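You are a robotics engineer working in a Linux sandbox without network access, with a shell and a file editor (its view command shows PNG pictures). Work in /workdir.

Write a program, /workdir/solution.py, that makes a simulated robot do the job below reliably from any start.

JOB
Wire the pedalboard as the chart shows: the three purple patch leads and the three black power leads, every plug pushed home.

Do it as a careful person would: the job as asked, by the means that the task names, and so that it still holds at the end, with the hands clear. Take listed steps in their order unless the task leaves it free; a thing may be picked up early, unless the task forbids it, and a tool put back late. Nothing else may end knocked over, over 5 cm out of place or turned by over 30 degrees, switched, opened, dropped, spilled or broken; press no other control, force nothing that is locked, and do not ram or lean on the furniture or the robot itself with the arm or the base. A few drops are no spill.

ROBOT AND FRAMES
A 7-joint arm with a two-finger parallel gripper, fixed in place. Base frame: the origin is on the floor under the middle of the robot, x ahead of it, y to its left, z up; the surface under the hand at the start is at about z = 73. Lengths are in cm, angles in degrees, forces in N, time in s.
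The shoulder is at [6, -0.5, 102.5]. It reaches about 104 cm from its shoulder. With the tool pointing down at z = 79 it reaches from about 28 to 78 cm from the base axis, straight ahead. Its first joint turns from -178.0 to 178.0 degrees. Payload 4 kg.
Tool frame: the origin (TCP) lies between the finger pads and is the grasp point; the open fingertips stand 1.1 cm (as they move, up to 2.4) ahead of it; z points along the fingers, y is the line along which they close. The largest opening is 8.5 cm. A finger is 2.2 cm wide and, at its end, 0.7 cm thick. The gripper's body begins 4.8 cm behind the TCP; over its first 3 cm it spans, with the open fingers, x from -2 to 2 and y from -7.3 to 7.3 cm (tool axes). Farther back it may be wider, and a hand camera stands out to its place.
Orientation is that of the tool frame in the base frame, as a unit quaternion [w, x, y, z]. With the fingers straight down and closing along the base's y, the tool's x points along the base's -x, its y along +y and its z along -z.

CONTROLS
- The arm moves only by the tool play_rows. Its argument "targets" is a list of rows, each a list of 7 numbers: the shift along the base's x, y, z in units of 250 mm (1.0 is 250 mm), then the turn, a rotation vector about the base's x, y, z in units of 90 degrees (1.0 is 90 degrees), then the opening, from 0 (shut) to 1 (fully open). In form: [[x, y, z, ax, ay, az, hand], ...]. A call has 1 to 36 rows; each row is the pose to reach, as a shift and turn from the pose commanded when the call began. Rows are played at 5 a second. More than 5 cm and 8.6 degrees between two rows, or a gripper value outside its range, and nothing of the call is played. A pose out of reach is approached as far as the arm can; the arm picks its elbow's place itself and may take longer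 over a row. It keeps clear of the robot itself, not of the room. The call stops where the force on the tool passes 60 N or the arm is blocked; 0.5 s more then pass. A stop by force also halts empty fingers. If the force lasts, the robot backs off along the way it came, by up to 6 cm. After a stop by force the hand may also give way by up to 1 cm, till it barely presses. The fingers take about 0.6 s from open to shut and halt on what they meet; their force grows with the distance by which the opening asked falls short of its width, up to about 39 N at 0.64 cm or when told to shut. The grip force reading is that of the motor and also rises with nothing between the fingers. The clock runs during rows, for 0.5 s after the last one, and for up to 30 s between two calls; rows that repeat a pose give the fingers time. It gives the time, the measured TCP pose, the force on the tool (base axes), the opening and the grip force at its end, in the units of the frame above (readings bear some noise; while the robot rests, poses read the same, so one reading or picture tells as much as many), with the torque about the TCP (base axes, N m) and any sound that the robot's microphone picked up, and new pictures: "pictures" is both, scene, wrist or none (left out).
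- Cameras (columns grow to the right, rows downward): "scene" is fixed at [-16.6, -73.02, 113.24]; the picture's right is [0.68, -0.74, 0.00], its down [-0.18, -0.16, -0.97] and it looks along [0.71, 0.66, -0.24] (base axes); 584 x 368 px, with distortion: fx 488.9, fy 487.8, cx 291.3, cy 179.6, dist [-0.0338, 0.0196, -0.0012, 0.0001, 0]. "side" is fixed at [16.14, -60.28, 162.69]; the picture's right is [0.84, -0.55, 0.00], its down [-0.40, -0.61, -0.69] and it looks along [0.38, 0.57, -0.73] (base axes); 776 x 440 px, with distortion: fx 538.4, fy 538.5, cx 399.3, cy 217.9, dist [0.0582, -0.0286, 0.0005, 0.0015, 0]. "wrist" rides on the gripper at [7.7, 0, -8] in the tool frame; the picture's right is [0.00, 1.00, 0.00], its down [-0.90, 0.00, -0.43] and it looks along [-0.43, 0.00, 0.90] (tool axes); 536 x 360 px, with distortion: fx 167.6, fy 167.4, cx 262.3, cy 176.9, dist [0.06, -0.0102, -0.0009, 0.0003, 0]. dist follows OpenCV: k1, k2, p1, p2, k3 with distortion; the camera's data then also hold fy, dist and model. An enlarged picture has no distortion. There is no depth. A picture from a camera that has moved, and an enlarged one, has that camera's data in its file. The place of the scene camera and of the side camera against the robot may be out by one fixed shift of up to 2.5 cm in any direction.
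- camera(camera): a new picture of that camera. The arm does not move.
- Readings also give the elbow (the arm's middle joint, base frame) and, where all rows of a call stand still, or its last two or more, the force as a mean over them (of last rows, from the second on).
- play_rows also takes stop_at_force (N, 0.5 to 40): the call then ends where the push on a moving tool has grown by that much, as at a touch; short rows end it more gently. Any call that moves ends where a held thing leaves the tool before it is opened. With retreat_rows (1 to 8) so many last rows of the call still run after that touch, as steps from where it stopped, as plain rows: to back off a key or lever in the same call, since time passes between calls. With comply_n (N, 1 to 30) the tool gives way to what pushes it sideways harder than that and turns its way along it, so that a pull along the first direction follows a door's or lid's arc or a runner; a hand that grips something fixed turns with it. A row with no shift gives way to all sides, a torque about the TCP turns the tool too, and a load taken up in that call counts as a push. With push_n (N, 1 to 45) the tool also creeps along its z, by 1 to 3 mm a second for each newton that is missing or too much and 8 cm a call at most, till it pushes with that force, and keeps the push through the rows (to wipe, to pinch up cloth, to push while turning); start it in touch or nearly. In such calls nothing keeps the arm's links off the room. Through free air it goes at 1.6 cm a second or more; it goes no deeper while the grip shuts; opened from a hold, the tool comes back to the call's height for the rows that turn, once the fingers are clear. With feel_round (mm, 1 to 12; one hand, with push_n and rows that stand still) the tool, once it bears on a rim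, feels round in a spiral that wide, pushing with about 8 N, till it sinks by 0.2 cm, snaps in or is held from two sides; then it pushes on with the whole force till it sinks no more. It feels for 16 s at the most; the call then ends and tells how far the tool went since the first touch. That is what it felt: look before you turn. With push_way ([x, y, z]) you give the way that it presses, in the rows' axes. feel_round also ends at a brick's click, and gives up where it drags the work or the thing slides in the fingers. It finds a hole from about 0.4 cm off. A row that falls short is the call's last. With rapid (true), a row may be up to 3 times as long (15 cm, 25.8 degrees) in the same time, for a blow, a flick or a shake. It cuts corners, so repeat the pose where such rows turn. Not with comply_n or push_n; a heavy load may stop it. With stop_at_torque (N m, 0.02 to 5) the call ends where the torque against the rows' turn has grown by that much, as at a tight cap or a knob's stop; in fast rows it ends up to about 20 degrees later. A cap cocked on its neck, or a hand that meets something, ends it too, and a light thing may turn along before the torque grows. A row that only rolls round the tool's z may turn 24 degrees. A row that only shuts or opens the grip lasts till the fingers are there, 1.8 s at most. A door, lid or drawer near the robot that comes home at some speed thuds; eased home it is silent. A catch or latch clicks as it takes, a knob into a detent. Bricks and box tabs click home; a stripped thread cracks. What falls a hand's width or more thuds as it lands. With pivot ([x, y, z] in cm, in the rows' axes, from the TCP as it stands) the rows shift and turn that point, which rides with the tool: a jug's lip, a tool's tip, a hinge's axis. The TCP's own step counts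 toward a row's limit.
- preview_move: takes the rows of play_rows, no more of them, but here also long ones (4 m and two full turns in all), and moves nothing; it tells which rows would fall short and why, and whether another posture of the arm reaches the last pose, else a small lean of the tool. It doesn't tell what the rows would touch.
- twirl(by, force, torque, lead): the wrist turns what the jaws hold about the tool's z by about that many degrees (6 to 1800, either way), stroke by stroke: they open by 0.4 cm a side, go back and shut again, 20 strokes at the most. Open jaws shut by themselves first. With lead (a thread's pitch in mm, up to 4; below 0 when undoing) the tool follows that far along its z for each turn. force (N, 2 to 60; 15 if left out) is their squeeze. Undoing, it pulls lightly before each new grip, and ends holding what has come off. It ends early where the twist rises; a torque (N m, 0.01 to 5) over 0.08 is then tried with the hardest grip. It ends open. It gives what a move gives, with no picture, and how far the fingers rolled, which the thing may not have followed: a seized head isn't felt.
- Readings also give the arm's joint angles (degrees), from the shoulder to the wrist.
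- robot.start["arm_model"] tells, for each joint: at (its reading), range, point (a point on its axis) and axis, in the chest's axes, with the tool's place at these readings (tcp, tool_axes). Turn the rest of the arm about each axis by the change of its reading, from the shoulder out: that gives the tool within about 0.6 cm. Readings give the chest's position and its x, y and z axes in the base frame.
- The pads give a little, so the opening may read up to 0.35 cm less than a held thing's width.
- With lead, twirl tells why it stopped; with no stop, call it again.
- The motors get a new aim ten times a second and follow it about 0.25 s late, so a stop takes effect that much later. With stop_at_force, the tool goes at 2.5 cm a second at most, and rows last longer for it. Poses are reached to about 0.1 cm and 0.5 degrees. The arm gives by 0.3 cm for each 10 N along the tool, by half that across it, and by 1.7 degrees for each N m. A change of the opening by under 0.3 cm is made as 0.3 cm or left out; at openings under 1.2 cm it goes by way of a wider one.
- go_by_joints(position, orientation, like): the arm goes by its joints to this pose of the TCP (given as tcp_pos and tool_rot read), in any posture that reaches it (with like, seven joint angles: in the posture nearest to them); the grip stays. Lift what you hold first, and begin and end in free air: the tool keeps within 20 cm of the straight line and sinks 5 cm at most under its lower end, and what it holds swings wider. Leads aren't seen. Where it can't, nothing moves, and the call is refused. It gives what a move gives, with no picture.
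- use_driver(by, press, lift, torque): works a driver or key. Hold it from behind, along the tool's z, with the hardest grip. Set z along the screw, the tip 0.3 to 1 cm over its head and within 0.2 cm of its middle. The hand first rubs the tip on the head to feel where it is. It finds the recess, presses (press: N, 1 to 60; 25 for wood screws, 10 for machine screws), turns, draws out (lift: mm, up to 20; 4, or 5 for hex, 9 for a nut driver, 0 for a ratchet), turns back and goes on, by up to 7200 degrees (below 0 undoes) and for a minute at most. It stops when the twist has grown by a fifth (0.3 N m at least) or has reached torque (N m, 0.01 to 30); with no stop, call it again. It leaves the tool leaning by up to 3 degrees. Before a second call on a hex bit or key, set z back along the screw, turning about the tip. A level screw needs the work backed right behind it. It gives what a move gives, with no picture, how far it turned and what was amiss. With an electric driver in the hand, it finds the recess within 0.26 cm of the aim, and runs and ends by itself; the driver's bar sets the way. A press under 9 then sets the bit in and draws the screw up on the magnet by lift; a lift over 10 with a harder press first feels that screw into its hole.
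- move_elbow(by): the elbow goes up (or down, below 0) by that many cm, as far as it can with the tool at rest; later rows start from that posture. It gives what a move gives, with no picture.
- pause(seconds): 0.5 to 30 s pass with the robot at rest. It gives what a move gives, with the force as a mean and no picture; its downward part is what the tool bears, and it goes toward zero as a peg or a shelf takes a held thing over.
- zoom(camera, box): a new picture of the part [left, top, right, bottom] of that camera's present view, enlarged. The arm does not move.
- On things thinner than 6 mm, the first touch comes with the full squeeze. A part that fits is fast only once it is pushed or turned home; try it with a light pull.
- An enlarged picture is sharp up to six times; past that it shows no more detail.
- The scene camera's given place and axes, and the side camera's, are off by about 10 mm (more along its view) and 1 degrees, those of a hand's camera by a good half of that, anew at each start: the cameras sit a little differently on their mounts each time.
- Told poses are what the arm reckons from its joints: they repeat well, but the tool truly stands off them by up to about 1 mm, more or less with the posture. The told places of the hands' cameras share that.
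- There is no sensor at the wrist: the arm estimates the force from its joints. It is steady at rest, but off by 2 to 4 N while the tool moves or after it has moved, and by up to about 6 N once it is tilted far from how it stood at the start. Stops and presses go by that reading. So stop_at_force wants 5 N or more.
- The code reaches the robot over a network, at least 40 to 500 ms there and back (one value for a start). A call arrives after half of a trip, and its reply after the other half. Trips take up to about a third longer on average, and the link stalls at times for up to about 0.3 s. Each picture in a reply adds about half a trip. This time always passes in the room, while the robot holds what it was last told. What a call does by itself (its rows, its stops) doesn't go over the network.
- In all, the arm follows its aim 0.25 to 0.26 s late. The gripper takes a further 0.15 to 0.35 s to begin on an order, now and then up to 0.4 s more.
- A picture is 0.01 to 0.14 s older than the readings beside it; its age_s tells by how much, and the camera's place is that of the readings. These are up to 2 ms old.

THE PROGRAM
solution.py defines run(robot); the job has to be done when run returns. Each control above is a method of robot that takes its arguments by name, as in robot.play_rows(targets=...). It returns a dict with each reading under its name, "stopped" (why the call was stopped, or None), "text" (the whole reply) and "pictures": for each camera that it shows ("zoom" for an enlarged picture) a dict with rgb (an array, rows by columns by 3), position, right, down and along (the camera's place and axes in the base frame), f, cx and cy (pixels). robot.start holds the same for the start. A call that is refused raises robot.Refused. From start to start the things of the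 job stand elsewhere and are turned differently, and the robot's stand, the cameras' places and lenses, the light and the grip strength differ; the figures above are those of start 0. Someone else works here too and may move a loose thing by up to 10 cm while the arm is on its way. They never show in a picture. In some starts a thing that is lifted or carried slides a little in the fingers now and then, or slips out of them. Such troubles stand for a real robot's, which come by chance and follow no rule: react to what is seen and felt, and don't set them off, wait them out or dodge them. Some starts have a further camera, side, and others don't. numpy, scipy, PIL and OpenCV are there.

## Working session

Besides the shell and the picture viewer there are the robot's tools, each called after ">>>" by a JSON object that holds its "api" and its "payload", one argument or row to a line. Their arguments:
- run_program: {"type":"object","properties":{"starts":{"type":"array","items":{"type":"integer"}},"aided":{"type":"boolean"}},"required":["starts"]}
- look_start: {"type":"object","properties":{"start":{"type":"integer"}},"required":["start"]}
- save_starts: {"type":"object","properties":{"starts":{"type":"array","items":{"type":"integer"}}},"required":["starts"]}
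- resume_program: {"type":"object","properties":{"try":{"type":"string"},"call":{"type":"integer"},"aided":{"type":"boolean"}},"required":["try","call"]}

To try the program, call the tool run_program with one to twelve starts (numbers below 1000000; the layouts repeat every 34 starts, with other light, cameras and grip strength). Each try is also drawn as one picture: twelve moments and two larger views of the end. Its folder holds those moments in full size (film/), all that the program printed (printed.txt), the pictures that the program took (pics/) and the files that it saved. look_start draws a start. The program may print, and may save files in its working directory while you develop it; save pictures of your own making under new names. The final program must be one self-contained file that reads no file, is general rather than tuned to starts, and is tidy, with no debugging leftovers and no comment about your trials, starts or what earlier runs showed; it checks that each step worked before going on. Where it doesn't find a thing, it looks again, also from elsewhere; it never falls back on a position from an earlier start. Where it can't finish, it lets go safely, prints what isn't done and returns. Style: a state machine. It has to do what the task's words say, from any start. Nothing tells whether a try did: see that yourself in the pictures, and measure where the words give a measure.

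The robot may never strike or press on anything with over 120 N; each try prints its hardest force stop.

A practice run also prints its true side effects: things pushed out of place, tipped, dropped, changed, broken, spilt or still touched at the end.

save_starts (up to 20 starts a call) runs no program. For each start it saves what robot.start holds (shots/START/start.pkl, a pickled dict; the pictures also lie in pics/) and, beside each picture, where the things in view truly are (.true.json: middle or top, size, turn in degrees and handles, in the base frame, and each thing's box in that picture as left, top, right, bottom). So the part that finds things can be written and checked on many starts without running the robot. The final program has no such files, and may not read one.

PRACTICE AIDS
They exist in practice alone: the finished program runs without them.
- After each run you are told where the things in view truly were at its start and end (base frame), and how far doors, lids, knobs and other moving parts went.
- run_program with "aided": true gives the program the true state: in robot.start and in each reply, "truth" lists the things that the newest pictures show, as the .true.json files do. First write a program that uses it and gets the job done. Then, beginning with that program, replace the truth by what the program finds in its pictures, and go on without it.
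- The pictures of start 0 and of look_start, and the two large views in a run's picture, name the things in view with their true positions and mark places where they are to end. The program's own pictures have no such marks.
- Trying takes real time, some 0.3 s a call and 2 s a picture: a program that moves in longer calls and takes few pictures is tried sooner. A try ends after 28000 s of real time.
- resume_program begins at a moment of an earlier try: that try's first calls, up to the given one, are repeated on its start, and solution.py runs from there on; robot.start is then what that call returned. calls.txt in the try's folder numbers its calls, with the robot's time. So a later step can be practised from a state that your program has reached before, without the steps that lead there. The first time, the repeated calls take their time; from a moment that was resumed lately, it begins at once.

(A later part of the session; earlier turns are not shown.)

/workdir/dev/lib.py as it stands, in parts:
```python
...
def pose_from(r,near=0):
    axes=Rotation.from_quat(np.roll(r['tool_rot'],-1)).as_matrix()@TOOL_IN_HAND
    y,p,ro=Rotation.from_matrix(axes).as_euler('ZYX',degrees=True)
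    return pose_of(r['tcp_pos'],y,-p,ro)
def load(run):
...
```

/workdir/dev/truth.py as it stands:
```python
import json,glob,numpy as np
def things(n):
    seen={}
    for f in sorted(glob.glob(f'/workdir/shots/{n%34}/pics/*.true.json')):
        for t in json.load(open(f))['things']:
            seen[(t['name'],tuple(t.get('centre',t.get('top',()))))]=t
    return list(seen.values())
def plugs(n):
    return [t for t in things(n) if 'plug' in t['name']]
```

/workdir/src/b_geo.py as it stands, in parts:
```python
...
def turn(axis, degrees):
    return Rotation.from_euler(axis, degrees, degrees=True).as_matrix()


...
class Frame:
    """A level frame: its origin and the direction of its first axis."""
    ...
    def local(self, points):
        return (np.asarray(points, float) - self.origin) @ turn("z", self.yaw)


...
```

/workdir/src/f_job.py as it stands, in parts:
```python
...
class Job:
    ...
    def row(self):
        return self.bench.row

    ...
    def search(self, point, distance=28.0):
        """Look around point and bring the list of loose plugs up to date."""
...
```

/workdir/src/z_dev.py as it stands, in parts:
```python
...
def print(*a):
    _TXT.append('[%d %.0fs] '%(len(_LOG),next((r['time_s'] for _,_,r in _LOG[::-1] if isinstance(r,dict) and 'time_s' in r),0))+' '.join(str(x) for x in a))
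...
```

>>> {"api": "run_program", "payload": {
  "starts": [23,24,26,27,28,30,31,33]
}}

```text
start 23: the program ran to its end; ended at 826 s after 446 calls; force stops 0; side effects: none; picture: runs/019_start23/film.png
truly, at the start (base frame, cm): purple patch lead middle [31.5, 79.4, 73.3]; purple jack plug middle [41.3, 74.2, 73.6], turned -129.0 degrees; purple jack plug middle [38.6, 71.0, 73.6], turned -129.0 degrees; purple patch lead middle [14.5, 59.4, 74.5]; purple jack plug middle [20.6, 68.5, 74.8], turned -45.0 degrees; purple jack plug middle [23.6, 65.5, 74.8], turned -45.0 degrees; purple patch lead middle [17.6, 42.0, 74.5]; purple jack plug middle [26.7, 35.9, 74.8], turned -135.0 degrees; purple jack plug middle [23.8, 32.9, 74.8], turned -135.0 degrees; black power lead middle [44.6, 15.1, 74.5]; black power plug middle [35.2, 21.5, 74.8], turned 45.0 degrees; black power plug middle [38.1, 24.5, 74.8], turned 45.0 degrees; black power lead middle [84.7, 26.0, 73.3]; black power plug middle [74.1, 30.1, 73.6], turned 58.0 degrees; black power plug middle [76.3, 33.7, 73.6], turned 58.0 degrees; black power lead middle [61.7, 13.3, 74.5]
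truly, at the end (base frame, cm): purple patch lead middle [19.2, 44.5, 76.5]; purple jack plug middle [24.9, 53.6, 78.5], turned -45.0 degrees; purple jack plug middle [28.3, 50.1, 78.5], turned -45.0 degrees; purple patch lead middle [42.6, 21.1, 76.8]; purple jack plug middle [48.2, 30.3, 78.5], turned -45.0 degrees; purple jack plug middle [51.2, 27.2, 78.5], turned -45.0 degrees; purple patch lead middle [31.5, 33.4, 76.4]; purple jack plug middle [32.7, 45.7, 78.5], turned -45.0 degrees; purple jack plug middle [43.8, 34.7, 78.5], turned -45.0 degrees; black power lead middle [33.0, 29.7, 76.3]; black power plug middle [35.6, 41.9, 78.5], turned -45.0 degrees; black power plug middle [45.5, 32.0, 78.5], turned -46.0 degrees; black power lead middle [27.4, 35.1, 76.6]; black power plug middle [30.1, 47.5, 78.5], turned -45.0 degrees; black power plug middle [40.0, 37.5, 78.5], turned -45.0 degrees; black power lead middle [38.6, 25.5, 76.6]
[447 826s] All six leads are plugged in.

start 24: the program ran to its end; ended at 1156 s after 671 calls; force stops 1, the hardest at 60 N; side effects: none; picture: runs/019_start24/film.png
truly, at the start (base frame, cm): purple patch lead middle [66.5, 39.3, 73.3]; purple jack plug middle [72.2, 29.9, 73.6], turned -160.0 degrees; purple jack plug middle [68.2, 28.4, 73.6], turned -160.0 degrees; purple patch lead middle [44.4, 29.3, 74.5]; purple jack plug middle [55.2, 31.4, 74.8], turned -90.0 degrees; purple jack plug middle [55.2, 27.2, 74.8], turned -90.0 degrees; purple patch lead middle [34.3, 14.9, 74.5]; purple jack plug middle [36.4, 4.1, 74.8], turned 180.0 degrees; purple jack plug middle [32.2, 4.1, 74.8], turned 180.0 degrees; black power lead middle [34.3, -23.3, 74.5]; black power plug middle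 [32.2, -12.0, 74.8], turned 0.0 degrees; black power plug middle [36.4, -12.0, 74.8], turned 0.0 degrees; black power lead middle [65.6, -41.5, 73.3]; black power plug middle [66.9, -30.1, 73.6], turned -17.0 degrees; black power plug middle [70.9, -31.4, 73.6], turned -17.0 degrees; black power lead middle [45.0, -36.7, 74.5]
truly, at the end (base frame, cm): purple patch lead middle [33.1, 11.5, 76.1]; purple jack plug middle [43.2, 14.7, 78.5], turned -86.0 degrees; purple jack plug middle [43.4, 9.8, 78.5], turned -87.0 degrees; purple patch lead middle [34.5, -20.9, 76.2]; purple jack plug middle [44.7, -18.2, 78.5], turned -87.0 degrees; purple jack plug middle [45.0, -22.6, 78.5], turned -87.0 degrees; purple patch lead middle [34.6, -4.6, 76.4]; purple jack plug middle [43.7, 3.6, 78.5], turned -87.0 degrees; purple jack plug middle [44.5, -11.9, 78.5], turned -87.0 degrees; black power lead middle [32.4, -7.0, 75.2]; black power plug middle [43.3, -1.1, 78.5], turned -87.0 degrees; black power plug middle [42.9, -14.1, 74.9], turned -95.0 degrees; black power lead middle [29.8, -5.9, 75.7]; black power plug middle [30.5, 7.7, 73.6], turned -11.0 degrees; black power plug middle [43.5, -7.3, 78.4], turned 94.0 degrees; black power lead middle [34.6, -15.3, 76.1]
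[672 1156s] Not plugged: PHASER 9V, BOOST 18V.

start 26: the program ran to its end; ended at 915 s after 619 calls; force stops 0; side effects: pedal power3 a on the floor; pedal power3 b on the floor; picture: runs/019_start26/film.png
truly, at the start (base frame, cm): purple patch lead middle [66.3, 29.0, 73.3]; purple jack plug middle [68.6, 18.2, 73.6], turned -179.0 degrees; purple jack plug middle [64.4, 18.2, 73.6], turned -179.0 degrees; purple patch lead middle [43.0, 13.5, 74.5]; purple jack plug middle [53.8, 15.6, 74.8], turned -90.0 degrees; purple jack plug middle [53.8, 11.4, 74.8], turned -90.0 degrees; purple patch lead middle [33.0, -0.9, 74.5]; purple jack plug middle [35.1, -11.7, 74.8], turned 180.0 degrees; purple jack plug middle [30.9, -11.7, 74.8], turned -180.0 degrees; black power lead middle [33.0, -39.1, 74.5]; black power plug middle [30.9, -27.9, 74.8], turned 0.0 degrees; black power plug middle [35.1, -27.9, 74.8], turned 0.0 degrees; black power lead middle [63.4, -49.1, 73.3]; black power plug middle [64.1, -37.6, 73.6], turned -17.0 degrees; black power plug middle [68.1, -38.9, 73.6], turned -17.0 degrees; black power lead middle [43.8, -52.5, 74.5]
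truly, at the end (base frame, cm): purple patch lead middle [36.0, -0.6, 76.5]; purple jack plug middle [46.4, 2.0, 78.5], turned -90.0 degrees; purple jack plug middle [46.3, -2.9, 78.5], turned -90.0 degrees; purple patch lead middle [36.0, -32.2, 76.5]; purple jack plug middle [46.4, -30.9, 78.5], turned -90.0 degrees; purple jack plug middle [46.4, -35.3, 78.5], turned -90.0 degrees; purple patch lead middle [36.7, -16.9, 76.4]; purple jack plug middle [46.3, -9.1, 78.5], turned -90.0 degrees; purple jack plug middle [46.4, -24.7, 78.5], turned -90.0 degrees; black power lead middle [24.1, -53.5, 0.4]; black power plug middle [17.4, -43.2, 0.8], turned -138.0 degrees; black power plug middle [11.4, -54.1, 0.6], turned -99.0 degrees; black power lead middle [36.0, -26.1, 75.6]; black power plug middle [45.7, -16.9, 78.5], turned -90.0 degrees; black power plug middle [44.2, -39.8, 75.0], turned -148.0 degrees; black power lead middle [35.1, -20.6, 76.3]
[620 915s] Not plugged: REVERB 12V, POWER 18V, BOOST 18V.

start 27: the program ran to its end; ended at 833 s after 483 calls; force stops 0; side effects: none; picture: runs/019_start27/film.png
truly, at the start (base frame, cm): purple patch lead middle [27.8, 80.0, 73.3]; purple jack plug middle [36.4, 73.1, 73.6], turned -139.0 degrees; purple jack plug middle [33.2, 70.4, 73.6], turned -139.0 degrees; purple patch lead middle [9.5, 58.3, 74.5]; purple jack plug middle [15.6, 67.5, 74.8], turned -45.0 degrees; purple jack plug middle [18.6, 64.6, 74.8], turned -45.0 degrees; purple patch lead middle [12.8, 41.0, 74.5]; purple jack plug middle [21.9, 35.0, 74.8], turned -135.0 degrees; purple jack plug middle [19.0, 32.0, 74.8], turned -135.0 degrees; black power lead middle [39.9, 14.3, 74.5]; black power plug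 middle [30.5, 20.6, 74.8], turned 45.0 degrees; black power plug middle [33.4, 23.6, 74.8], turned 45.0 degrees; black power lead middle [81.5, 26.5, 73.3]; black power plug middle [71.3, 31.6, 73.6], turned 53.0 degrees; black power plug middle [73.8, 34.9, 73.6], turned 53.0 degrees; black power lead middle [57.1, 12.5, 74.5]
truly, at the end (base frame, cm): purple patch lead middle [14.5, 43.5, 76.5]; purple jack plug middle [20.1, 52.7, 78.5], turned -44.0 degrees; purple jack plug middle [23.5, 49.2, 78.5], turned -45.0 degrees; purple patch lead middle [37.6, 20.6, 76.6]; purple jack plug middle [43.4, 29.5, 78.5], turned -45.0 degrees; purple jack plug middle [46.6, 26.5, 78.5], turned -45.0 degrees; purple patch lead middle [26.7, 32.5, 76.4]; purple jack plug middle [27.9, 44.8, 78.5], turned -45.0 degrees; purple jack plug middle [39.0, 33.9, 78.5], turned -45.0 degrees; black power lead middle [28.4, 28.6, 76.1]; black power plug middle [30.7, 41.0, 78.5], turned -45.0 degrees; black power plug middle [40.7, 31.2, 78.4], turned -47.0 degrees; black power lead middle [23.0, 34.2, 77.0]; black power plug middle [25.3, 46.6, 78.5], turned -35.0 degrees; black power plug middle [35.2, 36.7, 78.4], turned 136.0 degrees; black power lead middle [33.9, 24.7, 76.5]
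[484 833s] All six leads are plugged in.

start 28: the program ran to its end; ended at 680 s after 391 calls; force stops 0; side effects: none; picture: runs/019_start28/film.png
truly, at the start (base frame, cm): purple patch lead middle [73.3, 38.8, 73.3]; purple jack plug middle [73.3, 27.8, 73.6], turned 169.0 degrees; purple jack plug middle [69.2, 28.6, 73.6], turned 169.0 degrees; purple patch lead middle [43.6, 26.0, 74.5]; purple jack plug middle [54.4, 28.0, 74.8], turned -91.0 degrees; purple jack plug middle [54.4, 23.8, 74.8], turned -90.0 degrees; purple patch lead middle [33.4, 11.6, 74.5]; purple jack plug middle [35.5, 0.8, 74.8], turned 179.0 degrees; purple jack plug middle [31.3, 0.8, 74.8], turned 180.0 degrees; black power lead middle [33.1, -26.5, 74.5]; black power plug middle [31.1, -15.3, 74.8], turned -1.0 degrees; black power plug middle [35.3, -15.4, 74.8], turned 0.0 degrees; black power lead middle [66.9, -40.8, 73.3]; black power plug middle [63.7, -29.8, 73.6], turned 6.0 degrees; black power plug middle [67.9, -29.4, 73.6], turned 6.0 degrees; black power lead middle [43.8, -40.0, 74.5]
truly, at the end (base frame, cm): purple patch lead middle [36.4, 11.8, 76.4]; purple jack plug middle [46.8, 14.5, 78.5], turned -91.0 degrees; purple jack plug middle [46.8, 9.6, 78.5], turned -90.0 degrees; purple patch lead middle [36.0, -20.4, 76.8]; purple jack plug middle [46.6, -18.4, 78.5], turned -91.0 degrees; purple jack plug middle [46.4, -22.8, 78.5], turned -91.0 degrees; purple patch lead middle [37.0, -4.4, 76.4]; purple jack plug middle [46.7, 3.4, 78.5], turned -90.0 degrees; purple jack plug middle [46.5, -12.2, 78.5], turned -91.0 degrees; black power lead middle [35.5, -8.0, 76.2]; black power plug middle [46.0, -1.3, 78.5],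 turned -90.0 degrees; black power plug middle [45.9, -15.3, 78.5], turned -91.0 degrees; black power lead middle [35.4, -0.4, 76.6]; black power plug middle [46.1, 6.5, 78.5], turned -90.0 degrees; black power plug middle [45.9, -7.5, 78.5], turned -91.0 degrees; black power lead middle [36.4, -14.9, 76.5]
[392 680s] All six leads are plugged in.

start 30: the program ran to its end; ended at 878 s after 483 calls; force stops 0; side effects: none; picture: runs/019_start30/film.png
truly, at the start (base frame, cm): purple patch lead middle [64.8, 46.0, 73.3]; purple jack plug middle [69.4, 36.0, 73.6], turned -167.0 degrees; purple jack plug middle [65.3, 35.0, 73.6], turned -166.0 degrees; purple patch lead middle [42.8, 35.0, 74.5]; purple jack plug middle [53.6, 37.3, 74.8], turned -89.0 degrees; purple jack plug middle [53.6, 33.1, 74.8], turned -89.0 degrees; purple patch lead middle [32.9, 20.5, 74.5]; purple jack plug middle [35.2, 9.7, 74.8], turned -179.0 degrees; purple jack plug middle [31.0, 9.6, 74.8], turned -179.0 degrees; black power lead middle [33.4, -17.7, 74.5]; black power plug middle [31.2, -6.5, 74.8], turned 1.0 degrees; black power plug middle [35.4, -6.4, 74.8], turned 1.0 degrees; black power lead middle [67.1, -33.0, 73.3]; black power plug middle [68.8, -21.7, 73.6], turned -20.0 degrees; black power plug middle [72.8, -23.1, 73.6], turned -20.0 degrees; black power lead middle [44.4, -30.9, 74.5]
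truly, at the end (base frame, cm): purple patch lead middle [36.0, 20.8, 76.5]; purple jack plug middle [46.3, 23.6, 78.5], turned -89.0 degrees; purple jack plug middle [46.4, 18.7, 78.5], turned -89.0 degrees; purple patch lead middle [36.3, -11.5, 76.5]; purple jack plug middle [46.7, -9.3, 78.5], turned -89.0 degrees; purple jack plug middle [46.8, -13.7, 78.5], turned -89.0 degrees; purple patch lead middle [37.0, 4.6, 76.4]; purple jack plug middle [46.5, 12.5, 78.5], turned -90.0 degrees; purple jack plug middle [46.6, -3.1, 78.5], turned -90.0 degrees; black power lead middle [35.4, 0.8, 76.2]; black power plug middle [45.8, 7.8, 78.5], turned -89.0 degrees; black power plug middle [46.0, -6.2, 78.5], turned -90.0 degrees; black power lead middle [35.2, 8.5, 76.4]; black power plug middle [45.7, 15.6, 78.5], turned -89.0 degrees; black power plug middle [45.9, 1.6, 78.5], turned -90.0 degrees; black power lead middle [36.2, -4.3, 75.5]
[484 878s] Not plugged: REVERB 12V.

start 31: the program ran to its end; ended at 1703 s after 1028 calls; force stops 0; side effects: none; picture: runs/019_start31/film.png
truly, at the start (base frame, cm): purple patch lead middle [28.6, 80.1, 73.3]; purple jack plug middle [38.7, 75.6, 73.6], turned -125.0 degrees; purple jack plug middle [36.3, 72.2, 73.6], turned -125.0 degrees; purple patch lead middle [10.1, 58.4, 74.5]; purple jack plug middle [16.3, 67.6, 74.8], turned -45.0 degrees; purple jack plug middle [19.2, 64.6, 74.8], turned -45.0 degrees; purple patch lead middle [13.3, 41.1, 74.5]; purple jack plug middle [22.4, 35.0, 74.8], turned -135.0 degrees; purple jack plug middle [19.4, 32.0, 74.8], turned -135.0 degrees; black power lead middle [40.3, 14.2, 74.5]; black power plug middle [30.8, 20.6, 74.8], turned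 45.0 degrees; black power plug middle [33.8, 23.6, 74.8], turned 45.0 degrees; black power lead middle [84.4, 25.2, 73.3]; black power plug middle [72.9, 25.4, 73.6], turned 78.0 degrees; black power plug middle [73.8, 29.5, 73.6], turned 78.0 degrees; black power lead middle [57.4, 12.3, 74.5]
truly, at the end (base frame, cm): purple patch lead middle [23.0, 17.1, 72.6]; purple jack plug middle [22.2, 31.0, 74.8], turned -12.0 degrees; purple jack plug middle [35.3, 15.0, 74.9], turned -78.0 degrees; purple patch lead middle [26.4, 22.2, 76.5]; purple jack plug middle [33.0, 30.7, 78.5], turned -50.0 degrees; purple jack plug middle [35.8, 27.3, 78.5], turned -50.0 degrees; purple patch lead middle [17.0, 36.2, 75.9]; purple jack plug middle [19.0, 47.4, 78.5], turned -50.0 degrees; purple jack plug middle [29.0, 35.4, 78.5], turned -50.0 degrees; black power lead middle [18.0, 31.5, 75.6]; black power plug middle [21.5, 43.3, 78.4], turned -51.0 degrees; black power plug middle [30.4, 32.6, 78.4], turned -52.0 degrees; black power lead middle [14.5, 33.5, 74.9]; black power plug middle [16.8, 45.2, 74.9], turned -26.0 degrees; black power plug middle [25.4, 38.6, 78.5], turned -51.0 degrees; black power lead middle [23.1, 26.7, 76.1]
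ts=rows, **options)
  File "solution.py", line 1529, in play_rows
    return raw(**k)
  File "solution.py", line 1488, in call
    if rep.get('time_s',0)>_LIMIT: raise RuntimeError('dev time limit')
                                   ^^^^^^^^^^^^^^^^^^^^^^^^^^^^^^^^^^^^
RuntimeError: dev time limit

start 33: the program ran to its end; ended at 829 s after 519 calls; force stops 0; side effects: none; picture: runs/019_start33/film.png
truly, at the start (base frame, cm): purple patch lead middle [65.5, 55.1, 73.3]; purple jack plug middle [69.7, 44.9, 73.6], turned -169.0 degrees; purple jack plug middle [65.6, 44.1, 73.6], turned -169.0 degrees; purple patch lead middle [42.8, 49.9, 74.5]; purple jack plug middle [53.6, 52.0, 74.8], turned -90.0 degrees; purple jack plug middle [53.6, 47.8, 74.8], turned -90.0 degrees; purple patch lead middle [32.8, 35.4, 74.5]; purple jack plug middle [34.9, 24.6, 74.8], turned 180.0 degrees; purple jack plug middle [30.7, 24.6, 74.8], turned -180.0 degrees; black power lead middle [32.9, -2.7, 74.5]; black power plug middle [30.7, 8.5, 74.8], turned 0.0 degrees; black power plug middle [34.9, 8.5, 74.8], turned 0.0 degrees; black power lead middle [72.8, -22.6, 73.3]; black power plug middle [64.2, -15.1, 73.6], turned 38.0 degrees; black power plug middle [67.6, -12.5, 73.6], turned 38.0 degrees; black power lead middle [43.7, -16.1, 74.5]
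truly, at the end (base frame, cm): purple patch lead middle [35.8, 35.7, 76.5]; purple jack plug middle [46.2, 38.4, 78.5], turned -90.0 degrees; purple jack plug middle [46.2, 33.5, 78.5], turned -90.0 degrees; purple patch lead middle [35.6, 3.7, 76.6]; purple jack plug middle [46.1, 5.5, 78.5], turned -90.0 degrees; purple jack plug middle [46.1, 1.1, 78.5], turned -90.0 degrees; purple patch lead middle [36.6, 19.5, 76.4]; purple jack plug middle [46.1, 27.3, 78.5], turned -90.0 degrees; purple jack plug middle [46.2, 11.7, 78.5], turned -90.0 degrees; black power lead middle [35.0, 15.8, 76.3]; black power plug middle [45.5, 22.6, 78.5], turned -90.0 degrees; black power plug middle [45.5, 8.6, 78.5], turned -90.0 degrees; black power lead middle [34.3, 21.8, 75.5]; black power plug middle [44.6, 29.2, 74.8], turned -73.0 degrees; black power plug middle [45.5, 16.4, 78.5], turned -91.0 degrees; black power lead middle [36.0, 8.8, 76.5]
[520 829s] Not plugged: BOOST 18V.
```

```bash
cd /workdir && python3 tmp/odd.py 019 | cut -c1-2000
```

```text
== 019_start23 c257 !! ['row 12 (row 12: joint 4 at its end ; short by 0.4 cm and 6.0 degrees | c264 grasp False [ 0. -18. -7.] short -0.02 width 1.12 | c267 put down [ 7. -40. 1.] 73 back 11 | c284 gripped 0.42 d-0.40 y-0.04 (0.8 0.6) 1.12 | c285 FAULT ('drop', 'lay_out', 'POWER 18V', 1, 0.9) | c287 heard thud | c289 lost 0.0 | c303 grasp True [0. 0. 0.] short -0.29 width 1.15 | c304 heard thud | c305 gripped 0.36 d-0.32 y0.03 (1.0 0.6) 1.15 | c312 in hand 0.37 d-0.14 y0.08 (0.9 1.1) 1.12 | c353 !! ['row 12 (row 12: joint 4 at its end ; short by 0.4 cm and 5.0 degrees | c360 grasp False [-20. -18. 7.] short 0.02 width 0.2 | c372 !! ['row 9 (row 9: joint 4 at its end ; short by 0.3 cm and 3.0 degrees)' | c379 grasp False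 [ 0. -10. 7.] short -0.02 width 1.32 | c382 put down [-0. 29. 1.] -65 back 11 | c383 FAULT ('drop', 'put_down', 'BOOST IN', 2, 0.4)
== 019_start24 c55 FAULT ('drop', 'lay_out', 'PHASER IN', 1, 0.5) | c57 heard thud | c59 lost 0.0 | c85 stop 2.05 15 | c156 FAULT ('drop', 'bring', 'PHASER 9V', 1, 0.7) | c158 heard thud | c159 lost 0.0 | c173 grasp False [48. 10. 0.] short 0.00 width 1.12 | c176 put down [ -6. -10. 1.] 17 back 11 | c177 !! stopped in row 15: the force on the tool passed its limit at 60 N (the | c187 PHASER 9V plug [ -6.5 -11.3 0.6] -22 free -0.02 0 score 0.17 0.17 | c207 PHASER 9V plug [-3.4 18. 0.6] -169 free 0.17 -8 score 0.25 0.27 | c296 PHASER 9V plug [ 9.1 -28.7 0.6] 13 free 0.10 -14 score 0.26 0.28 | c385 refind 0.73 0.27 (array([-4.24, -3.18, 0. ]), np.float64(4.2)) | c389 socket [ 0.47 -0.03] | c414 socket [-0.31 0.06] | c471 stop 2.00 15 | c486 !! ['row 13 (row 13: joint 4 at its end ; short by 0.1 cm and 3.0 degrees | c493 grasp False [ 0. -10. 0.] short -0.02 width 1.12 | c496 put down [ 9. -40. 1.] 50 back 11 | c507 POWER 18V plug [ 8.2 -39.7 0.6] 89 free 0.28 12 score 0.67 0.78 | c514 gripped 0.92 d-0.80 y0.03 (1.0 0.7) 1.12 | c522 in hand 0.83 d-0.59 y0.08 (1.0 1.2) 1.12 | c522 NO SOCKET | c524 refind 0.70 0.66 (array([-0.33, 0.15, 0. ]), np.float64(0.0)) | c543 BOOST 18V plug [-13.3 12.1 0.6] 72 free 0.44 3 score 0.29 0.41 | c549 BOOST 18V plug [-13.3 12.1 0.6] 72 free 0.43 3 score 0.29 0.41 | c555 BOOST 18V plug [-13.3 12.1 0.6] 72 free 0.41 2 score 0.29 0.41 | c561 BOOST 18V plug [-13.3 12.1 0.6] 72 free 0.49 2 score 0.29 0.41 | c567 BOOST 18V plug [-13.3 12.1 0.6] 72 free 0.48 3 score 0.29 0.41 | c573 BOOST 18V plug [-13.3 12.1 0.6] 72 free 0.45 3 score 0.30 0.42 | c579 BOOST 18V plug [-13.3 12.1 0.6] 72 free 0.41 3 score 0.29 0.41 | c585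 BOOST 18V plug [-13.3 12.1 0.6] 72 free 0.50 3 score 0.30 0.42 | c591 BOOST 18V plug [-13.3 12.1 0.6] 72 free 0.51 4 score 0.30 0.41 | c597 BOOST 18V plug [-13.3 12.1 0.6] 72 free 0.48 3 score 0.30 0.42 | c603 BOOST 18V plug [-13.3 12.1 0.6] 72 free 0.49 3 score 0.30 0.42 | c609 BOOST 18V plug [-13.3 12.1 0.6] 72 free 0.47 3 scor
== 019_start26 c64 stop 2.11 15 | c111 FAULT ('drop', 'lay_out', 'POWER 9V', 2, 0.1) | c113 heard thud | c114 lost 0.0 | c128 grasp False [35. 0. 0.] short -0.06 width 2.21 | c140 grasp False [ 0. 10. 0.] short -1.10 width 2.16 | c148 rake [90. 0. 0.] [-14. -27. 3.] | c164 grasp False [35. 0. 0.] short 0.03 width 2.21 | c176 grasp False [ 0. 10. 0.] short -1.09 width 2.16 | c184 rake [120. 0. 0.] [-18. -32. 3.] | c187 heard thud, thud | c256 grasp True [0. 0. 0.] short -0.27 width 1.12 | c291 in hand -0.05 d0.14 y0.06 (1.0 1.1) 1.12 | c341 FAULT ('drop', 'bring', 'REVERB IN', 1, 0.9) | c344 lost 0.0 | c353 REVERB IN plug [ -4.7 -19.1 0.7] -14 free 0.25 -8 score 0.89 1.06 PROPPED | c357 heard pop | c358 grasp False [0. 2. 0.] short -0.14 width 1.27 | c361 put down [-10. -22. 1.] -14 back 11 | c398 no grasp | c404 no grasp | c410 no grasp | c416 no grasp | c422 no grasp | c428 no grasp | c434 no grasp | c440 no grasp | c446 no grasp | c452 no grasp | c458 no grasp | c464 no grasp | c470 no grasp | c476 no grasp | c501 stop 2.03 15 | c537 seat REVERB 12V 0.74 0.35 0.14 | c539 seat REVERB 12V 0.74 0.27 0.14 | c541 seat REVERB 12V 0.24 -1.05 0.09 | c547 no grasp | c553 no grasp | c559 no grasp | c565 no grasp | c571 no grasp | c577 no grasp | c583 no grasp | c589 no grasp | c595 no grasp | c601 no grasp | c607 no grasp | c613 no grasp | c620 Not plugged: REVERB 12V, POWER 18V, BOOST 18V.
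== 019_start27 c82 FAULT ('drop', 'bring', 'BOOST OUT', 1, 0.95) | c84 heard thud | c85 lost 0.0 | c98 grasp False [ 0. 18. 0.] short -0.06 width 1.27 | c101 put down [-7. 9. 1.] 53 back 11 | c150 in hand -0.04 d0.17 y0.00 (0.9 1.1) 1.08 | c190 POWER 12V plug [ 7.8 -33.6 0.6] -1 free 0.16 -3 score 0.68 0.71 | c200 FAULT ('drop', 'lay_out', 'POWER 12V', 2, 0.9) | c203 lost 0.0 | c212 POWER 12V plug [-3.5 0.6 0.6] 13 free 0.29 -5 score 0.52 0.66 PROPPED | c217 grasp False [ 0. 13. 0.] short 0.13 width 1.12 | c220 put down [-6. 14. 1.] 13 back 11 | c244 in hand 0.04 d0.19 y-0.02 (1.0 1.1) 1.2 | c263 grasp True [0. 0. 0.] short -0.29 width 1.12 | c270 in hand 0.04 d0.16 y0.00 (0.9 1.1) 1.12 | c301 stop 1.99 15 | c344 grasp False [-48. 32. 0.] short -0.08 width 1.12 | c347 put down [ -0. -34. 1.] 50 back 11 | c365 gripped 0.42 d-0.53 y0.01 (0.8 0.6) 1.12 | c373 in hand 0.38 d-0.24 y0.00 (0.9 1.1) 1.08 | c418 grasp False [ 0. -10. 7.] short 0.03 width 1.33 | c421 put down [ 9. 29. 1.] -64 back 11
== 019_start28 c214 FAULT ('drop', 'lay_out', 'PHASER OUT', 2, 0.7) | c216 heard thud | c218 lost 0.0 | c243 stop 1.62 15 | c380 stop 1.98 15
== 019_start30 c86 FAULT ('short', '', 'BOOST OUT', 0, 1.7) | c188 FAULT ('short', '', 'REVERB 12V', 0, 0.35) | c217 stop 1.99 15 | c309 BOOST IN plug [-3.1 8.8 0.7] 8 free 0.97 -8 score 0.25 0.35 | c367 seat BOOST OUT 1.92 0.05 1.04 | c371 seat REVERB 12V 0.40 -0.32 0.16 | c373 seat REVERB 12V -0.15 -0.12 0.04 | c375 seat REVERB 12V 0.38 0.03 0.13 | c386 stop 1.89 15 | c409 REVERB 12V plug [ -2.3 -21.3 0.6] -45 free 0.06 -1 score 0.66 0.67 | c409 no grasp | c416 REVERB 12V plug [ -2.3 -21.3 0.6] -45 free 0.04 -2 score 0.67 0.68 | c416 no grasp | c422 REVERB 12V plug [ -2.3 -21.3 0.6] -45 free 0.09 -1 score 0.67 0.68 | c422 no grasp | c428 REVERB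 12V plug [ -2.3 -21.3 0.6] -45 free 0.03 -1 score 0.67 0.67 | c428 no grasp | c434 REVERB 12V plug [ -2.3 -21.3 0.6] -45 free 0.01 -1 score 0.68 0.68 | c434 no grasp | c440 REVERB 12V plug [ -2.3 -21.3 0.6] -45 free -0.03 -2 score 0.68 0.68 | c440 no grasp | c447 REVERB 12V plug [ -2.3 -21.3 0.6] -46 free 0.04 -0 score 0.68 0.68 | c447 no grasp | c453 REVERB 12V plug [ -2.3 -21.3 0.6] -45 free 0.02 -1 score 0.68 0.68 | c453 no grasp | c459 REVERB 12V plug [ -2.3 -21.3 0.6] -45 free 0.03 -2 score 0.67 0.68 | c459 no grasp | c465 REVERB 12V plug [ -2.3 -21.3 0.6] -45 free 0.04 -2 score 0.68 0.69 | c465 no grasp | c471 REVERB 12V plug [ -2.3 -21.3 0.6] -45 free 0.01 -2 score 0.68 0.69 | c471 no grasp | c477 REVERB 12V plug [ -2.3 -21.3 0.6] -45 free 0.06 -1 score 0.67 0.68 | c477 no grasp | c484 Not plugged: REVERB 12V.
== 019_start31 c165 in hand 0.03 d0.14 y-0.07 (0.9 1.1) 1.12 | c190 in hand -0.09 d0.15 y-0.06 (0.9 1.1) 1.12 | c221 stop 1.97 15 | c260 !! ['row 19 (row 19: joint 4 at its end ; short by 0.3 cm and 3.0 degrees | c267 grasp False [ 0. -10. 0.] short -0.00 width 1.12 | c270 put down [ 9. -40. 1.] 78 back 11 | c317 FAULT ('drop', 'bring', 'BOOST 18V', 1, 0.6) | c319 heard thud | c320 lost 0.0 | c334 grasp False [-48. 10. 0.] short -0.14 width 0.96 | c335 lost 0.28 | c343 BOOST 18V plug [-3.3 10.5 0.6] 24 free 0.17 4 score 0.49 0.52 | c348 grasp False [-48. 10. 0.] short 0.00 width 1.12 | c351 put down [-6. 12. 1.] -24 back 11 | c361 BOOST 18V plug [-5.4 -8.3 0.6] -5 free 0.02 0 score 0.05 0.05 | c381 BOOST 18V plug [-5.7 12.8 0.6] 3 free -0.27 -9 score 0.49 0.54 | c383 moved 0.45 [-0.41 -0.69 0. ] | c390 BOOST 18V plug [ -5.4 -19.1 0.6] -2 free -0.16 -9 score 0.02 0.03 | c410 BOOST 18V plug [-5.7 12.8 0.6] 3 free -0.30 -9 score 0.49 0.54 | c412 moved 0.45 [-0.44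 -0.58 0. ] | c432 BOOST 18V plug [-5.7 12.8 0.6] 3 free -0.26 -9 score 0.49 0.53 | c432 rake [60. 0. 0.] [-8. 8. 3.] | c456 BOOST 18V plug [-5.7 12.8 0.6] 3 free -0.21 -9 score 0.49 0.53 | c456 rake [60. 0. 0.] [-8. 8. 3.] | c480 BOOST 18V plug [-5.7 12.8 0.6] 3 free -0.36 -11 score 0.47 0.53 | c480 rake [60. 0. 0.] [-8. 8. 3.] | c504 BOOST 18V plug [-5.7 12.8 0.6] 3 free -0.23 -10 score 0.50 0.54 | c504 rake [60. 0. 0.] [-8. 8. 3.] | c528 BOOST 18V plug [-5.7 12.8 0.6] 3 free -0.30 -10 score 0.47 0.52 | c528 rake [60. 0. 0.] [-8. 8. 3.] | c538 BOOST IN plug [-5. -3.8 0.7] -7 free 0.87 -3 score 0.25 0.34 | c544 BOOST IN plug [-5. -2. 0.7] -5 free 0.90 -1 score 0.26 0.35 | c550 BOOST IN plug [ -5.7 -13.6 0.7] 1 free 0.90 0 score -0.10 0.35 | c556 BOOST IN plug [-5. -1.9 0.7] -1 free 0.79 -11 score 0.28 0.33 | c562 BOOST IN plug [-5. -1.9 0.7] -1 free 0.75 -12 score 0.28 0.32 | c568 BOOST IN plug [-5. -1.9 0.7] -1 free 0.72 -12 score 0.28 0.32 | c574 BOOST IN plug [-5. -1.9 0.7] -2 free 0.82 -9 score 0.28 0.34 |
== 019_start33 c83 FAULT ('refuse', 'bring', 'BOOST OUT', 1, 0) | c85 put down [-10. 0. 1.] 50 back 11 | c117 FAULT ('refuse', 'measure_plug', 'POWER 9V', 1, 0) | c300 in hand 0.12 d-0.21 y-0.08 (1.0 1.1) 1.12 | c322 FAULT ('drop', 'line_up', 'BOOST 18V', 1, 0.5) | c327 refind 0.67 0.61 (array([-1.36, 0.19, 0. ]), np.float64(2.5)) | c331 in hand 0.74 d0.23 y-0.09 (0.4 0.6) 0.0 | c331 lost 0.0 | c339 BOOST 18V plug [-2.5 9.5 0.6] 17 free 0.30 3 score 0.59 0.65 | c339 no grasp | c345 BOOST 18V plug [-2.5 9.4 0.6] 16 free 0.32 2 score 0.57 0.64 | c345 no grasp | c351 BOOST 18V plug [-2.5 9.4 0.6] 16 free 0.14 -13 score 0.57 0.65 | c351 no grasp | c357 BOOST 18V plug [-2.5 9.4 0.6] 16 free 0.34 2 score 0.57 0.64 | c357 no grasp | c363 BOOST 18V plug [-2.5 9.5 0.6] 16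 free 0.27 1 score 0.59 0.64 | c363 no grasp | c369 BOOST 18V plug [-2.5 9.5 0.6] 16 free 0.32 2 score 0.58 0.64 | c369 no grasp | c375 BOOST 18V plug [-2.5 9.4 0.6] 16 free 0.31 2 score 0.58 0.64 | c375 no grasp | c381 BOOST 18V plug [-2.5 9.5 0.6] 17 free 0.24 2 score 0.61 0.64 | c381 no grasp | c387 BOOST 18V plug [-2.5 9.4 0.6] 15 free 0.36 2 score 0.57 0.63 | c387 no grasp | c393 BOOST 18V plug [-2.5 9.5 0.6] 16 free 0.23 2 score 0.59 0.64 | c393 no grasp | c399 BOOST 18V plug [-2.5 9.4 0.6] 16 free 0.16 -13 score 0.58 0.65 | c399 no grasp | c405 BOOST 18V plug [-2.5 9.4 0.6] 16 free 0.08 -14 score 0.60 0.65 | c405 no grasp | c418 grasp False [0. 0. 7.] short -0.04 width 1.33 | c421 put down [ 7. 29. 1.] -63 back 0 | c471 FAULT ('short', '', 'INPUT OUT', 0, 0.0) | c477 seat INPUT OUT 3.10 0.57 0.91 | c485 lost 0.0 | c520 Not plugged: BOOST 18V.
```

```bash
cd /workdir && cat > tmp/trace.py <<'E'
import sys; sys.path.insert(0,'dev')
from lib import *
import re
for a in sys.argv[1:]:
    run,r=a.split(':'); lo,hi=map(int,r.split('-'))
    t=open('runs/%s/notes.txt'%run).read(); m=re.search(r'row \[(.*?)\] (\S+)',t); row=Frame(np.array(m.group(1).split(),float),float(m.group(2)))
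    L=pickle.load(open('runs/%s/log.pkl'%run,'rb')); print(run)
    for i in range(lo,hi+1):
        r=L[i][2]
        if isinstance(r,dict) and L[i][0] not in('zoom','camera'): print(' ',i,row.local(r['tcp_pos']).round(1),(pose_from(r)[3:]-[row.yaw,0,0]).round(),(np.array(r['force'])@turn('z',row.yaw)).round(),r['grip_width'],r.get('heard') or '',(r['stopped'] or '')[:150])
E
python3 tmp/trace.py 019_start24:169-179 019_start31:345-355; python3 tmp/show.py 4 390 019_start24:161,167,175,182 019_start31:342,350,357,380 019_start33:338 019_start30:408 019_start26:122,352
```

```text
019_start24
  170 [ -4.6 -10.2   4. ] [17. 10.  0.] [-1.  0.  1.] 6.0  
  171 [ -4.3 -10.2   2.6] [17. 10.  0.] [-1.  1.  0.] 6.0  
  172 [-4.7 -9.2  2.8] [17. 10.  0.] [-7. 16.  7.] 1.12  
  173 [ -5.6 -10.2   9. ] [17. 10.  0.] [  1.   4. -11.] 1.12  
  174 [ -5.4 -10.3  12.4] [17. 10.  0.] [  7.   2. -16.] 1.12  
  176 [ -8.5 -11.3   6.1] [16.  9. -1.] [-3. -1.  5.] 0.32  stopped in row 15: the force on the tool passed its limit at 60 N (the readings are from after the stop); the commanded pose is now the measured one
  177 [ -8.5 -11.4   6.1] [16.  9. -1.] [-5. -1.  3.] 0.32  stopped in row 4: the force on the tool changed by as much as was asked; the commanded pose now lies on the row's line, as far along as the tool got
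  178 [ -8.6 -11.4   6.2] [16.  9. -1.] [-1.  1.  1.] 2.8  
  179 [ -8.4 -11.2  11.5] [16. 10. -1.] [-2. -1.  2.] 2.8  
019_start31
  345 [-4.4 10.3  4. ] [-24.  10.  -0.] [ 0. -1. -1.] 6.01  
  346 [-4.2 10.1  2.6] [-24.  10.  -0.] [-0. -1. -0.] 6.01  
  347 [-4.2 10.1  2.7] [-24.  10.   0.] [-1. -1.  2.] 1.12  
  348 [-5.4 10.1  8.6] [-24.   9.  -1.] [  5.  -6. -17.] 1.12  
  349 [-5.4 10.4 12.6] [-24.   9.  -0.] [  3.  -4. -17.] 1.12  
  351 [-7.5 13.5  5. ] [-23.  11.   1.] [ -9.   7. -10.] 1.12  
  352 [-7.2 13.3  4.7] [-23.  11.   1.] [-1.  0. -8.] 1.12  stopped in row 6: the force on the tool changed by as much as was asked; the commanded pose now lies on the row's line, as far along as the tool got
  353 [-7.3 13.3  4.8] [-23.  11.   1.] [ 1. -2. -1.] 2.85  
  354 [-7.2 13.1 11.2] [-23.  10.   1.] [ 1. -2. -2.] 2.85  
  355 [-1.1 12.  20.6] [-0.  0.  0.] [ 2. -1. -1.] 2.85  
```

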